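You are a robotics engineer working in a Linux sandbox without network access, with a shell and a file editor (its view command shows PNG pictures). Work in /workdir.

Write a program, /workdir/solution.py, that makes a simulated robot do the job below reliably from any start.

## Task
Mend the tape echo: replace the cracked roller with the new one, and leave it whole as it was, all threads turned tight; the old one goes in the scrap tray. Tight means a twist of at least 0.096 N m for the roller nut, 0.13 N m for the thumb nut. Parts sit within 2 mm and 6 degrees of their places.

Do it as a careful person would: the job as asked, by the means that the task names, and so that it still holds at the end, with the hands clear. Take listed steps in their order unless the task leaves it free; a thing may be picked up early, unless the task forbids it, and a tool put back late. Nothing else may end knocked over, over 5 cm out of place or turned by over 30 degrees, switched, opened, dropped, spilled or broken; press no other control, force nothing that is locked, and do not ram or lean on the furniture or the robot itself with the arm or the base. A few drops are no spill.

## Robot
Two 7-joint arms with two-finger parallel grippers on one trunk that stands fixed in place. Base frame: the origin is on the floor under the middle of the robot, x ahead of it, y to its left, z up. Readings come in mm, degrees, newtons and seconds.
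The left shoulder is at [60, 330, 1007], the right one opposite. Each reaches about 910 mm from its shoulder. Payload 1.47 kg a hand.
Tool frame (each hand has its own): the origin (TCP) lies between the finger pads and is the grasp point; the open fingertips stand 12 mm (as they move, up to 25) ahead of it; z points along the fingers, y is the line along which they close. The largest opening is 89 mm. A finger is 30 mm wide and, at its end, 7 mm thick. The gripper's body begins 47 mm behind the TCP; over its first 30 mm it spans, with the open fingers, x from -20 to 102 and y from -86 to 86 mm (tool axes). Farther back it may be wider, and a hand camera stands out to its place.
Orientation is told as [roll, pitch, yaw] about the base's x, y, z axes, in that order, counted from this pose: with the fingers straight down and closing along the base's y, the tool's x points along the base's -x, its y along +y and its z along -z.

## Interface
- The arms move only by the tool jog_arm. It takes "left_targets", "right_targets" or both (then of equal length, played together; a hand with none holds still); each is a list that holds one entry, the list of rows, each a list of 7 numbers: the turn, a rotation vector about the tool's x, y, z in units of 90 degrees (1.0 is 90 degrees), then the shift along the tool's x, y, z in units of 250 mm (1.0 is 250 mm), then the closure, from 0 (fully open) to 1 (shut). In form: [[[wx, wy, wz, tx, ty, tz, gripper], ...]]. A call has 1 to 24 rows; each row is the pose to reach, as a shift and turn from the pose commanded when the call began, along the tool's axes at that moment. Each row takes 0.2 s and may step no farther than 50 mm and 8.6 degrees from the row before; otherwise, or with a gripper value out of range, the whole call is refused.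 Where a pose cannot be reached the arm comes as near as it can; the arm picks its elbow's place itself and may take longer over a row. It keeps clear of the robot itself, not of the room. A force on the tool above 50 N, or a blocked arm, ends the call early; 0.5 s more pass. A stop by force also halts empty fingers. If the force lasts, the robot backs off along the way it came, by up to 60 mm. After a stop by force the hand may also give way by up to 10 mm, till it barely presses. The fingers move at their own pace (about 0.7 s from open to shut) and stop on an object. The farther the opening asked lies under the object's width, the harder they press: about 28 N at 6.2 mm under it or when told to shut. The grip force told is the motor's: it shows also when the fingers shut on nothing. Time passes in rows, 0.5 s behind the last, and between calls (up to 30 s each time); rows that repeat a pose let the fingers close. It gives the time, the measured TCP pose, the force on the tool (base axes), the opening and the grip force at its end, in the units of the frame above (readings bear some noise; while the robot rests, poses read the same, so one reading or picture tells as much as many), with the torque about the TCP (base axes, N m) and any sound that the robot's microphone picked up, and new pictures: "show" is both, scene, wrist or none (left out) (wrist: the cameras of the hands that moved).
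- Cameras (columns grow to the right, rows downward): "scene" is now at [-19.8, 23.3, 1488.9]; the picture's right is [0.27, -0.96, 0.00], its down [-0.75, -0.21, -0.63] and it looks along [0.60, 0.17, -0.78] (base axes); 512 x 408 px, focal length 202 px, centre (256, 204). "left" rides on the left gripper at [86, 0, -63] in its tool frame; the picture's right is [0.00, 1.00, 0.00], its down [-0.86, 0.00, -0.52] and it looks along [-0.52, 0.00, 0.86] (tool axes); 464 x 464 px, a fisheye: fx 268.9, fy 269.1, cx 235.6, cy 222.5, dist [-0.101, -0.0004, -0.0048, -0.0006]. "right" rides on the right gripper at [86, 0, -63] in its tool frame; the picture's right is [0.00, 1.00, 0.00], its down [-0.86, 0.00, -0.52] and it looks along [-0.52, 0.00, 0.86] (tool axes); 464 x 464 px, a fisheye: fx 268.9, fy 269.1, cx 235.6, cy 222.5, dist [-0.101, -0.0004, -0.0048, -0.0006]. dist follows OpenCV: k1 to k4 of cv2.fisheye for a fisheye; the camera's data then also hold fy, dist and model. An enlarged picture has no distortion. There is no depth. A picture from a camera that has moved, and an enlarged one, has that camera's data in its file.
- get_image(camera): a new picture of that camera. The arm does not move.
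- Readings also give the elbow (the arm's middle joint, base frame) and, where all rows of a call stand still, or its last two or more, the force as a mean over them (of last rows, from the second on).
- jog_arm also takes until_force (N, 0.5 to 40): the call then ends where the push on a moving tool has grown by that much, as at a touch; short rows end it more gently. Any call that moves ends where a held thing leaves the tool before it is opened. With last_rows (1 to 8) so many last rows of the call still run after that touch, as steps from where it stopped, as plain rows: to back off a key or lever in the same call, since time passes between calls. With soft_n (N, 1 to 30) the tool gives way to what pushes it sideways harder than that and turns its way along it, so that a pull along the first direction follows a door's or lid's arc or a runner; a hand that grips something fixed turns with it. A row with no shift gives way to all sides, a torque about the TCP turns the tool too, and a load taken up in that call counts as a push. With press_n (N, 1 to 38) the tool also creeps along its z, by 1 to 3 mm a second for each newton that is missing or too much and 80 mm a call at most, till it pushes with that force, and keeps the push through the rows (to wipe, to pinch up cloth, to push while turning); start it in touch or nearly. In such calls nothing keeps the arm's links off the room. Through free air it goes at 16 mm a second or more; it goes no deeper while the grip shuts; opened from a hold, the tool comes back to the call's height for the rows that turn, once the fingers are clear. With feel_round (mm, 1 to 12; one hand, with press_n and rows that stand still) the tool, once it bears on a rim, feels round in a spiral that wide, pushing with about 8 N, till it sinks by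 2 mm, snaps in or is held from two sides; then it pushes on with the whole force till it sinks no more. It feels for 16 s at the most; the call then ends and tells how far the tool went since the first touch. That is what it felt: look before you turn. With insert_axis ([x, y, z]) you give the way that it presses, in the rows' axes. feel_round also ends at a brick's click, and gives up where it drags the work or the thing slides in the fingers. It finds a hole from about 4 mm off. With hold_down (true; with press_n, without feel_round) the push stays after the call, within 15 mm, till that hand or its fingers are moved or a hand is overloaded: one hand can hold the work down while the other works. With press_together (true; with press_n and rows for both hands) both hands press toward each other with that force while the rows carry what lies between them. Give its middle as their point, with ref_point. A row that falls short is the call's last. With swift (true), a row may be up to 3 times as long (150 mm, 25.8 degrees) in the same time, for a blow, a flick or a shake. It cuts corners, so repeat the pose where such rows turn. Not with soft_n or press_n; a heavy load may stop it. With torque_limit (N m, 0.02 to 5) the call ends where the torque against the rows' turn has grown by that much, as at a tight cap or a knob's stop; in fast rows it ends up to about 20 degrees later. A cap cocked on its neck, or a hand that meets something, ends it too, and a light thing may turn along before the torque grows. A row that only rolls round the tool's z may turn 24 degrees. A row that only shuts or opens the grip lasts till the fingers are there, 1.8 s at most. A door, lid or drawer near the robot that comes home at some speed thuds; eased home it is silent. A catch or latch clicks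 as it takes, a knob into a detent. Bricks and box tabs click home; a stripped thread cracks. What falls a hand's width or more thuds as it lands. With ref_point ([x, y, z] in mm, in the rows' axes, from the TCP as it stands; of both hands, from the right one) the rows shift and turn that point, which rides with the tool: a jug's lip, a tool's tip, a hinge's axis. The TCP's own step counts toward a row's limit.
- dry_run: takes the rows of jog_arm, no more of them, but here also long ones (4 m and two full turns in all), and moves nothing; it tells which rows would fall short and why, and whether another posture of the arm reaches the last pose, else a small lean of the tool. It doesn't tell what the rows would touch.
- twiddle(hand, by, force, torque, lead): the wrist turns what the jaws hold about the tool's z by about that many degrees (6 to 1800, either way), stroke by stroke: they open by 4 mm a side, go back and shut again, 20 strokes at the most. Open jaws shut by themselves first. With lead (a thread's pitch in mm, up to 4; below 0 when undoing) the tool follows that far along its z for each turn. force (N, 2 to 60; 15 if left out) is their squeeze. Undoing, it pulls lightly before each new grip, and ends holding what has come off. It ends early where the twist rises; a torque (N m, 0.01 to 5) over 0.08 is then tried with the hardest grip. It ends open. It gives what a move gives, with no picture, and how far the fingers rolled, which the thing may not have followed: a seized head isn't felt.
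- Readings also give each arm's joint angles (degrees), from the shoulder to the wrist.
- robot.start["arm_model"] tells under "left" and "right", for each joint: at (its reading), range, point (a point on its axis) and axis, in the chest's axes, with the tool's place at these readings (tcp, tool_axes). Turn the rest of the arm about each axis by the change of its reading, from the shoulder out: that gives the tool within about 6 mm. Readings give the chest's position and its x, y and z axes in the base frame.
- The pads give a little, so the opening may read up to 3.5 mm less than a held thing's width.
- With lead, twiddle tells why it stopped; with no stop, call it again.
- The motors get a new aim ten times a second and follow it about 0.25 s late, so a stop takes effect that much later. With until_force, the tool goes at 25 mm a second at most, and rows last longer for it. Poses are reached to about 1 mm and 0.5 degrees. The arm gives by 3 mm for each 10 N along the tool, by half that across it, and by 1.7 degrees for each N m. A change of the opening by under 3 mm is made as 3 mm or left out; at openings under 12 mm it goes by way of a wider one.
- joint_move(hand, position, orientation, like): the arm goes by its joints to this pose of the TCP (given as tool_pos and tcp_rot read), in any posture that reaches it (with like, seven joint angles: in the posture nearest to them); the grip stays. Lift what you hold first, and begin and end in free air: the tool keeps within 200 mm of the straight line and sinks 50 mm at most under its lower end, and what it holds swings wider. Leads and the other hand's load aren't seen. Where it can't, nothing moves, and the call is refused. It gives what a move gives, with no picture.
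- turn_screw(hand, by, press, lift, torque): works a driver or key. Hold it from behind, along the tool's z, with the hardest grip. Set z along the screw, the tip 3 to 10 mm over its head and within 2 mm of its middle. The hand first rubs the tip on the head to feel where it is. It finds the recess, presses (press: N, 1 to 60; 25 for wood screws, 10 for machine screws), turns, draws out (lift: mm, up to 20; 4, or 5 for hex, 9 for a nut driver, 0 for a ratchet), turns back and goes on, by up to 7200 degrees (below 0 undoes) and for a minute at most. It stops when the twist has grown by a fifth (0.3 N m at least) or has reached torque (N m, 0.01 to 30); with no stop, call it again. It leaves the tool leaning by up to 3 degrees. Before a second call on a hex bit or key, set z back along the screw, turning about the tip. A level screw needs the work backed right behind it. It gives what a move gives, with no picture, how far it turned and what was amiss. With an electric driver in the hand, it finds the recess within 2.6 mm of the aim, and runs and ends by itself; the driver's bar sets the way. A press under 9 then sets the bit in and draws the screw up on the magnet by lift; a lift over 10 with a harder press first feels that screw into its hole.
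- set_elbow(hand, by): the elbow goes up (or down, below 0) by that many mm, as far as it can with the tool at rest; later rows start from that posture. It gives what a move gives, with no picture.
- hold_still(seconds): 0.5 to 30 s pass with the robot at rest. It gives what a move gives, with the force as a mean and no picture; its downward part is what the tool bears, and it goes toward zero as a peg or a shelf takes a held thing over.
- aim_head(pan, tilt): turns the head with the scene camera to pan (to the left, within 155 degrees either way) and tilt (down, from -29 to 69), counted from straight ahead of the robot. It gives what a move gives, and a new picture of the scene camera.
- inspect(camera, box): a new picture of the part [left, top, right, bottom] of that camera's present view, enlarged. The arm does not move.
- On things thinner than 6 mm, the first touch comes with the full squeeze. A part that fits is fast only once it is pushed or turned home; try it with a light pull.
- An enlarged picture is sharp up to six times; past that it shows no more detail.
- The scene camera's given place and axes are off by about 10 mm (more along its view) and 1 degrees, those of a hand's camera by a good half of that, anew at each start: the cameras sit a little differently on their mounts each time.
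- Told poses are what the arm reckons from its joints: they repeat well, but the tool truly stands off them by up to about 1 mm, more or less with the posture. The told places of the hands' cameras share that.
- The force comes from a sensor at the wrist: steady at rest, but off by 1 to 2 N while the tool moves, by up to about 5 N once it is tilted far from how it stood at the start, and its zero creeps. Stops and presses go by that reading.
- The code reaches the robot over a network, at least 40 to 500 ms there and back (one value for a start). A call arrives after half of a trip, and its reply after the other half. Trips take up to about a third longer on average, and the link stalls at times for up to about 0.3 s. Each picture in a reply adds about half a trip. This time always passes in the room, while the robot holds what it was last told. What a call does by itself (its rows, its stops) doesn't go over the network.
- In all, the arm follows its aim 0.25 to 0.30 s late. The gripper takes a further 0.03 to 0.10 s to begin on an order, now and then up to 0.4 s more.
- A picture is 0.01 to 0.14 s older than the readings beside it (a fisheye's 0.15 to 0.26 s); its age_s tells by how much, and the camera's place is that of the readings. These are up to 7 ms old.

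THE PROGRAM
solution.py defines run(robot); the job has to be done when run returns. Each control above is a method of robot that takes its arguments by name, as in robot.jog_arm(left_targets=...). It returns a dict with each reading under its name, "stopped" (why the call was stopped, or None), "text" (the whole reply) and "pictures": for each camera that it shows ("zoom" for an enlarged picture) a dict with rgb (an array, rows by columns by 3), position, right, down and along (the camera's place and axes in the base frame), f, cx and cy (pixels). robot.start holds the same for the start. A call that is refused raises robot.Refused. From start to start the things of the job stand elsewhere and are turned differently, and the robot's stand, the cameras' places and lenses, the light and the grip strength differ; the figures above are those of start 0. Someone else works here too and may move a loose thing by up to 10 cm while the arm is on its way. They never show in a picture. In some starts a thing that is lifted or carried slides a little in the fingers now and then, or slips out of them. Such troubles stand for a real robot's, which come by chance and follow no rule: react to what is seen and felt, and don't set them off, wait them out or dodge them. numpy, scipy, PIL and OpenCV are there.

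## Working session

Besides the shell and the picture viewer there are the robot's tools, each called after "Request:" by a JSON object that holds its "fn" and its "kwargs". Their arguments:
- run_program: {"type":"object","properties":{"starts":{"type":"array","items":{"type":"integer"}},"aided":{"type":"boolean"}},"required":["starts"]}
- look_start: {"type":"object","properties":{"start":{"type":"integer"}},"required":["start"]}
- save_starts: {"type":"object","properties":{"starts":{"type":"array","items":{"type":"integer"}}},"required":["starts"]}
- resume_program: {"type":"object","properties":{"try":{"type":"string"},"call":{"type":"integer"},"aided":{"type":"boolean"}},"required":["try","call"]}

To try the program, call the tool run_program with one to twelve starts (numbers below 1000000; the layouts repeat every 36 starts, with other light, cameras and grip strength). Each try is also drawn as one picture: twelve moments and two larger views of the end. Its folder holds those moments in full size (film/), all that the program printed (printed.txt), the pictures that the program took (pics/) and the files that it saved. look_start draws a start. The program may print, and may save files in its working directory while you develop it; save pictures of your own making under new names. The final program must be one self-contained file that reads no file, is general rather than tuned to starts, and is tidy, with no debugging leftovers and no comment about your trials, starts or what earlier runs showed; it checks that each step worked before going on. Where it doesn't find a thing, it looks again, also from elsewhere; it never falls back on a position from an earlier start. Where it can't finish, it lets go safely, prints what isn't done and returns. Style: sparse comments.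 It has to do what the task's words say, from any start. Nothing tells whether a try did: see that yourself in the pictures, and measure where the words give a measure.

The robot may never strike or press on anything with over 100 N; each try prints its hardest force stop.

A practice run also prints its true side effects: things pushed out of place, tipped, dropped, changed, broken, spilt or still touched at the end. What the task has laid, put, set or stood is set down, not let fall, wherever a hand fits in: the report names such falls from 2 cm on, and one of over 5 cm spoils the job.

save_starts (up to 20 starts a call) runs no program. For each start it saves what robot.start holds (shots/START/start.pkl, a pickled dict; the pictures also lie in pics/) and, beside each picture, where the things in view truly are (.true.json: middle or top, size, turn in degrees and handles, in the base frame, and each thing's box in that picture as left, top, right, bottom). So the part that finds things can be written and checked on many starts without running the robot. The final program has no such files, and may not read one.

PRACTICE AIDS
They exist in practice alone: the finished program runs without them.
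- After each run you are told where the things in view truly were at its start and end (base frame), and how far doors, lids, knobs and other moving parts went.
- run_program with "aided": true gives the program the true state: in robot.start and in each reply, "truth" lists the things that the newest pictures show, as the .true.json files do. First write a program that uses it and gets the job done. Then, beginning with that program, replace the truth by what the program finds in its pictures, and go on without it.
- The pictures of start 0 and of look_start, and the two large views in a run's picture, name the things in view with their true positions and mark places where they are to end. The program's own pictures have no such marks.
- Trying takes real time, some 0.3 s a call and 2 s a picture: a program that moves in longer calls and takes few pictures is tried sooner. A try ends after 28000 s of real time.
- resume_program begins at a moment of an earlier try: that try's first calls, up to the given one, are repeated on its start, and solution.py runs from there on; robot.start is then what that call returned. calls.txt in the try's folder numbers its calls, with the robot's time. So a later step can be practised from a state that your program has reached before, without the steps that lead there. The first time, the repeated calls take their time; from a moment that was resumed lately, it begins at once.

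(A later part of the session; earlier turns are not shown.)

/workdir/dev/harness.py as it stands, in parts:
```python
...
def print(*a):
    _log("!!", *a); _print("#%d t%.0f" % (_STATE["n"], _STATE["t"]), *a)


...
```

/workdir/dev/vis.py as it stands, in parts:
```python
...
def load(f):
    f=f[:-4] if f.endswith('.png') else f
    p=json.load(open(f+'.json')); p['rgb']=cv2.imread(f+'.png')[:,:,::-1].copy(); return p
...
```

View /workdir/start0/pics/000_left.png

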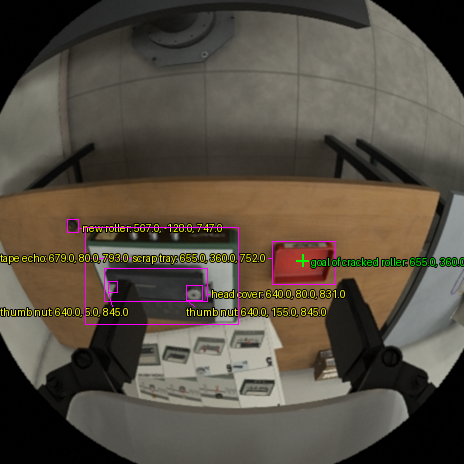

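```bash
cd /workdir; ls runs | tr '\n' ' '; echo; cat dev/e10.py; cat dev/vis.py; cat shots/0/pics/000_left.true.json | head -c 2500; python3 -c "
import pickle
d=pickle.load(open('shots/0/start.pkl','rb'));print(d.keys());print(d['text'][:1500])"
```

```text
002_start0 003_start0 004_start0 005_start0 006_start0 007_start0 008_start0 009_start0 010_start0 011_start1 011_start13 011_start4 011_start5 012_start0 012_start1 012_start8 013_start0 


def run(robot):
    def cam(r, h):
        A = Rotation.from_euler('xyz', r[h + '_tcp_rot'], degrees=True).as_matrix() @ DOWN
        return np.array(r[h + '_tool_pos']) + A @ [86, 0, -63]
    for side in ("left", "right"):
        hand = Hand(robot, side); s = hand.sign
        _log(side, "start cam diff", np.array(robot.start["pictures"][side]["position"]) - cam(robot.start, side), robot.start["pictures"][side]["right"])
        def settle(tag, n=4):
            out = [hand.measured()[0] - hand.tcp]; ang = [Rotation.from_matrix(hand.measured()[1] @ hand.attitude(hand.turn, hand.lean).T).as_rotvec(degrees=True)]
            for i in range(n):
                hand.reply = robot.hold_still(seconds=0.5)
                out.append(hand.measured()[0] - hand.tcp); ang.append(Rotation.from_matrix(hand.measured()[1] @ hand.attitude(hand.turn, hand.lean).T).as_rotvec(degrees=True))
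            z = robot.inspect(camera=side, box=[200, 200, 280, 280])["pictures"]["zoom"]
            g = robot.get_image(camera=side)
            _log("##", side, tag, np.array(out).round(1).tolist(), "ang", ang[0].round(1), ang[-1].round(1), "zoom", np.array(z["position"]) - cam(hand.reply, side), "img", np.array(g["pictures"][side]["position"]) - cam(hand.reply, side), np.round(hand.read("joint angles")), len(g))
        hand.go(np.array([620, s * 100, 960.]), 30); settle("far")
        hand.reply = robot.set_elbow(hand=side, by=150); settle("elbow")
        hand.go(turn=120); settle("turn")
        hand.go(turn=270); settle("turn")
        hand.reply = robot.set_elbow(hand=side, by=150); settle("elbow")
        hand.go(hand.place - 30 * UP); settle("down")
        hand.go(hand.place - 20 * UP, step=4); settle("slow down")
        hand.go(hand.place + [0.5, 0, 0]); settle("x.5")
        hand.go(hand.place + [0, 0.5, 0]); settle("y.5")
        hand.go(hand.place + [-1, -1, 0]); settle("-1")
        hand.go(np.array([520, s * 330, 1000.]), 40); settle("rest")
        hand.reply = robot.set_elbow(hand=side, by=150); settle("elbow")
        hand.go(np.array([690, s * 5, 890.]), 90); settle("reach")
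        hand.reply = robot.set_elbow(hand=side, by=150); settle("elbow")
        hand.go(np.array([520, s * 330, 1000.]), 40); settle("rest")
import numpy as np, cv2, json
def load(f):
    f=f[:-4] if f.endswith('.png') else f
    p=json.load(open(f+'.json')); p['rgb']=cv2.imread(f+'.png')[:,:,::-1].copy(); return p
def project(p,P):
    A=np.array([p['right'],p['down'],p['along']],float); v=(np.asarray(P,float)-np.array(p['position']))@A.T
    if p.get('model')=='fisheye':
        r=np.hypot(v[...,0],v[...,1]); th=np.arctan2(r,v[...,2]); k=p['dist']
        s=th*(1+k[0]*th**2+k[1]*th**4+k[2]*th**6+k[3]*th**8)/np.maximum(r,1e-9); s=np.where(th<1.25,s,1e3)
    else: s=np.where(v[...,2]>1,1/np.maximum(v[...,2],1),1e3)
    return np.stack([p['cx']+p['f']*s*v[...,0],p['cy']+p.get('fy',p['f'])*s*v[...,1]],-1)
def ortho(p,z,x0,x1,y0,y1,res,grid=0):
    X,Y=np.meshgrid(np.arange(x1,x0,-res),np.arange(y1,y0,-res),indexing='ij')
    u=project(p,np.stack([X,Y,np.full(X.shape,z)],-1)).astype(np.float32)
    im=cv2.remap(p['rgb'],u[...,0],u[...,1],cv2.INTER_CUBIC)[:,:,::-1].copy()
    if grid:
        for x in range(int(np.ceil(x0/grid))*grid,int(x1),grid):
            r=int((x1-x)/res); cv2.line(im,(0,r),(8,r),(0,255,255),1); cv2.putText(im,str(x),(10,r+4),0,.35,(0,255,255),1)
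        for y in range(int(np.ceil(y0/grid))*grid,int(y1),grid):
            c=int((y1-y)/res); cv2.line(im,(c,0),(c,8),(0,255,255),1); cv2.putText(im,str(y),(c-10,20),0,.35,(0,255,255),1)
    return im
def ray(p,u,v):
    d=np.array([(u-p['cx'])/p['f'],(v-p['cy'])/p['f'],1.]); d=d@np.array([p['right'],p['down'],p['along']]); return np.array(p['position']),d/np.linalg.norm(d)
def onz(p,u,v,z):
    o,d=ray(p,u,v); return o+d*(z-o[2])/d[2]
{"time_s": 0.0, "things": [{"name": "new roller", "centre": [567.0, -128.0, 747.0], "size": [27.0, 27.0, 14.0], "yaw": 37.0, "tilt": 0, "foot_top_z": [740.0, 754.0], "box": [67, 219, 78, 232]}, {"name": "head cover", "centre": [640.0, 80.0, 831.0], "size": [184.0, 56.0, 15.0], "yaw": -90.0, "tilt": 0, "foot_top_z": [824.0, 839.0], "box": [104, 268, 207, 301]}, {"name": "thumb nut", "centre": [640.0, 155.0, 845.0], "size": [24.0, 23.0, 12.0], "yaw": -90.0, "tilt": 0, "foot_top_z": [839.0, 851.0], "box": [186, 285, 202, 300]}, {"name": "thumb nut", "centre": [640.0, 5.0, 845.0], "size": [24.0, 23.0, 12.0], "yaw": -90.0, "tilt": 0, "foot_top_z": [839.0, 851.0], "box": [108, 281, 117, 292]}, {"name": "echo scrap", "top": [655.0, 360.0, 744.0], "size": [114.0, 84.0], "yaw": -90.0}, {"name": "scrap tray", "centre": [655.0, 360.0, 752.0], "size": [120.0, 90.0, 25.0], "yaw": -90.0, "tilt": 0, "foot_top_z": [740.0, 765.0], "box": [272, 241, 335, 284]}, {"name": "tape echo", "centre": [679.0, 80.0, 793.0], "size": [300.0, 231.0, 107.0], "yaw": -90.0, "tilt": 0, "foot_top_z": [740.0, 847.0], "box": [85, 227, 238, 324]}]}dict_keys(['stopped', 'text', 'time_s', 'left_tool_pos', 'left_tcp_rot', 'left_force', 'left_moment', 'left_opening', 'left_finger_force', 'left_joint angles', 'left_elbow', 'right_tool_pos', 'right_tcp_rot', 'right_force', 'right_moment',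 'right_opening', 'right_finger_force', 'right_joint angles', 'right_elbow', 'chest position', 'chest axes', 'head pan, tilt', 'pictures', 'arm_model'])
time_s: 0.0
left_tool_pos: [404.6, 224.3, 1087.5]
left_tcp_rot: [0.2, -0.1, 0.0]
left_force: [-0.1, 0.0, 0.0]
left_moment: [0.01, -0.02, 0.0]
left_opening: 88.7
left_finger_force: 0.1
left_joint angles: [84.3, -39.3, -46.3, 117.8, -27.5, 91.5, -135.5]
left_elbow: [82.0, 489.9, 1257.0]
right_tool_pos: [371.1, -125.5, 1073.9]
right_tcp_rot: [0.0, 0.0, 0.0]
right_force: [0.0, 0.0, 0.0]
right_moment: [0.0, 0.01, 0.0]
right_opening: 88.7
right_finger_force: 0.1
right_joint angles: [57.3, -22.2, -19.4, 119.9, -7.3, 81.2, -139.7]
right_elbow: [40.1, -393.9, 1297.1]
chest position: [-0.1, -0.1, 1007.0]
chest axes: [[1.0, 0.0, 0.0], [0.0, 1.0, 0.0], [0.0, 0.0, 1.0]]
head pan, tilt: [15.8, 51.1]
```

```bash
cd /workdir; ls runs/006_start0 runs/006_start0/pics | head -80 | tr '\n' ' '; echo; ls runs/007_start0/pics | grep png | tr '\n' ' '; echo; cat dev/mont.py; ls runs/002_start0/pics | grep png | tr '\n' ' '
```

```text
runs/006_start0: calls.txt film film.png pics printed.txt solution.py  runs/006_start0/pics: 085_zoom.json 085_zoom.png 089_zoom.json 089_zoom.png 093_left.json 093_left.png 096_right.json 096_right.png 097_zoom.json 097_zoom.png 099_zoom.json 099_zoom.png 100_zoom.json 100_zoom.png 102_zoom.json 102_zoom.png 103_scene.json 103_scene.png 105_zoom.json 105_zoom.png 
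107_zoom.png 122_right.png 125_zoom.png 131_zoom.png 135_zoom.png 140_zoom.png 146_zoom.png 151_zoom.png 157_zoom.png 163_zoom.png 167_zoom.png 169_zoom.png 171_zoom.png 174_zoom.png 176_right.png 
import sys,cv2,numpy as np
# mont.py cols size files...
cols=int(sys.argv[1]); sz=int(sys.argv[2]); fs=sys.argv[3:]
ims=[]
for f in fs:
    im=cv2.imread(f); k=sz/max(im.shape[:2]); im=cv2.resize(im,None,fx=k,fy=k,interpolation=cv2.INTER_AREA if k<1 else cv2.INTER_CUBIC)
    c=np.zeros((sz,sz,3),np.uint8); c[:im.shape[0],:im.shape[1]]=im[:sz,:sz]
    cv2.putText(c,'/'.join(f.split('/')[-3::2])[-26:-4],(2,12),0,0.4,(0,255,255),1); ims.append(c)
while len(ims)%cols: ims.append(np.zeros_like(ims[0]))
cv2.imwrite('/tmp/m.png',np.vstack([np.hstack(ims[i:i+cols]) for i in range(0,len(ims),cols)]))
000_left.png 000_right.png 000_scene.png 001_zoom.png 002_zoom.png 003_zoom.png 004_zoom.png 
```

```bash
cd /workdir; python3 dev/mont.py 4 380 runs/002_start0/pics/00[1-4]_zoom.png runs/006_start0/pics/{093_left,096_right,097_zoom,100_zoom}.png runs/007_start0/pics/{122_right,140_zoom,163_zoom,176_right}.png
```

```text
(no output)
```

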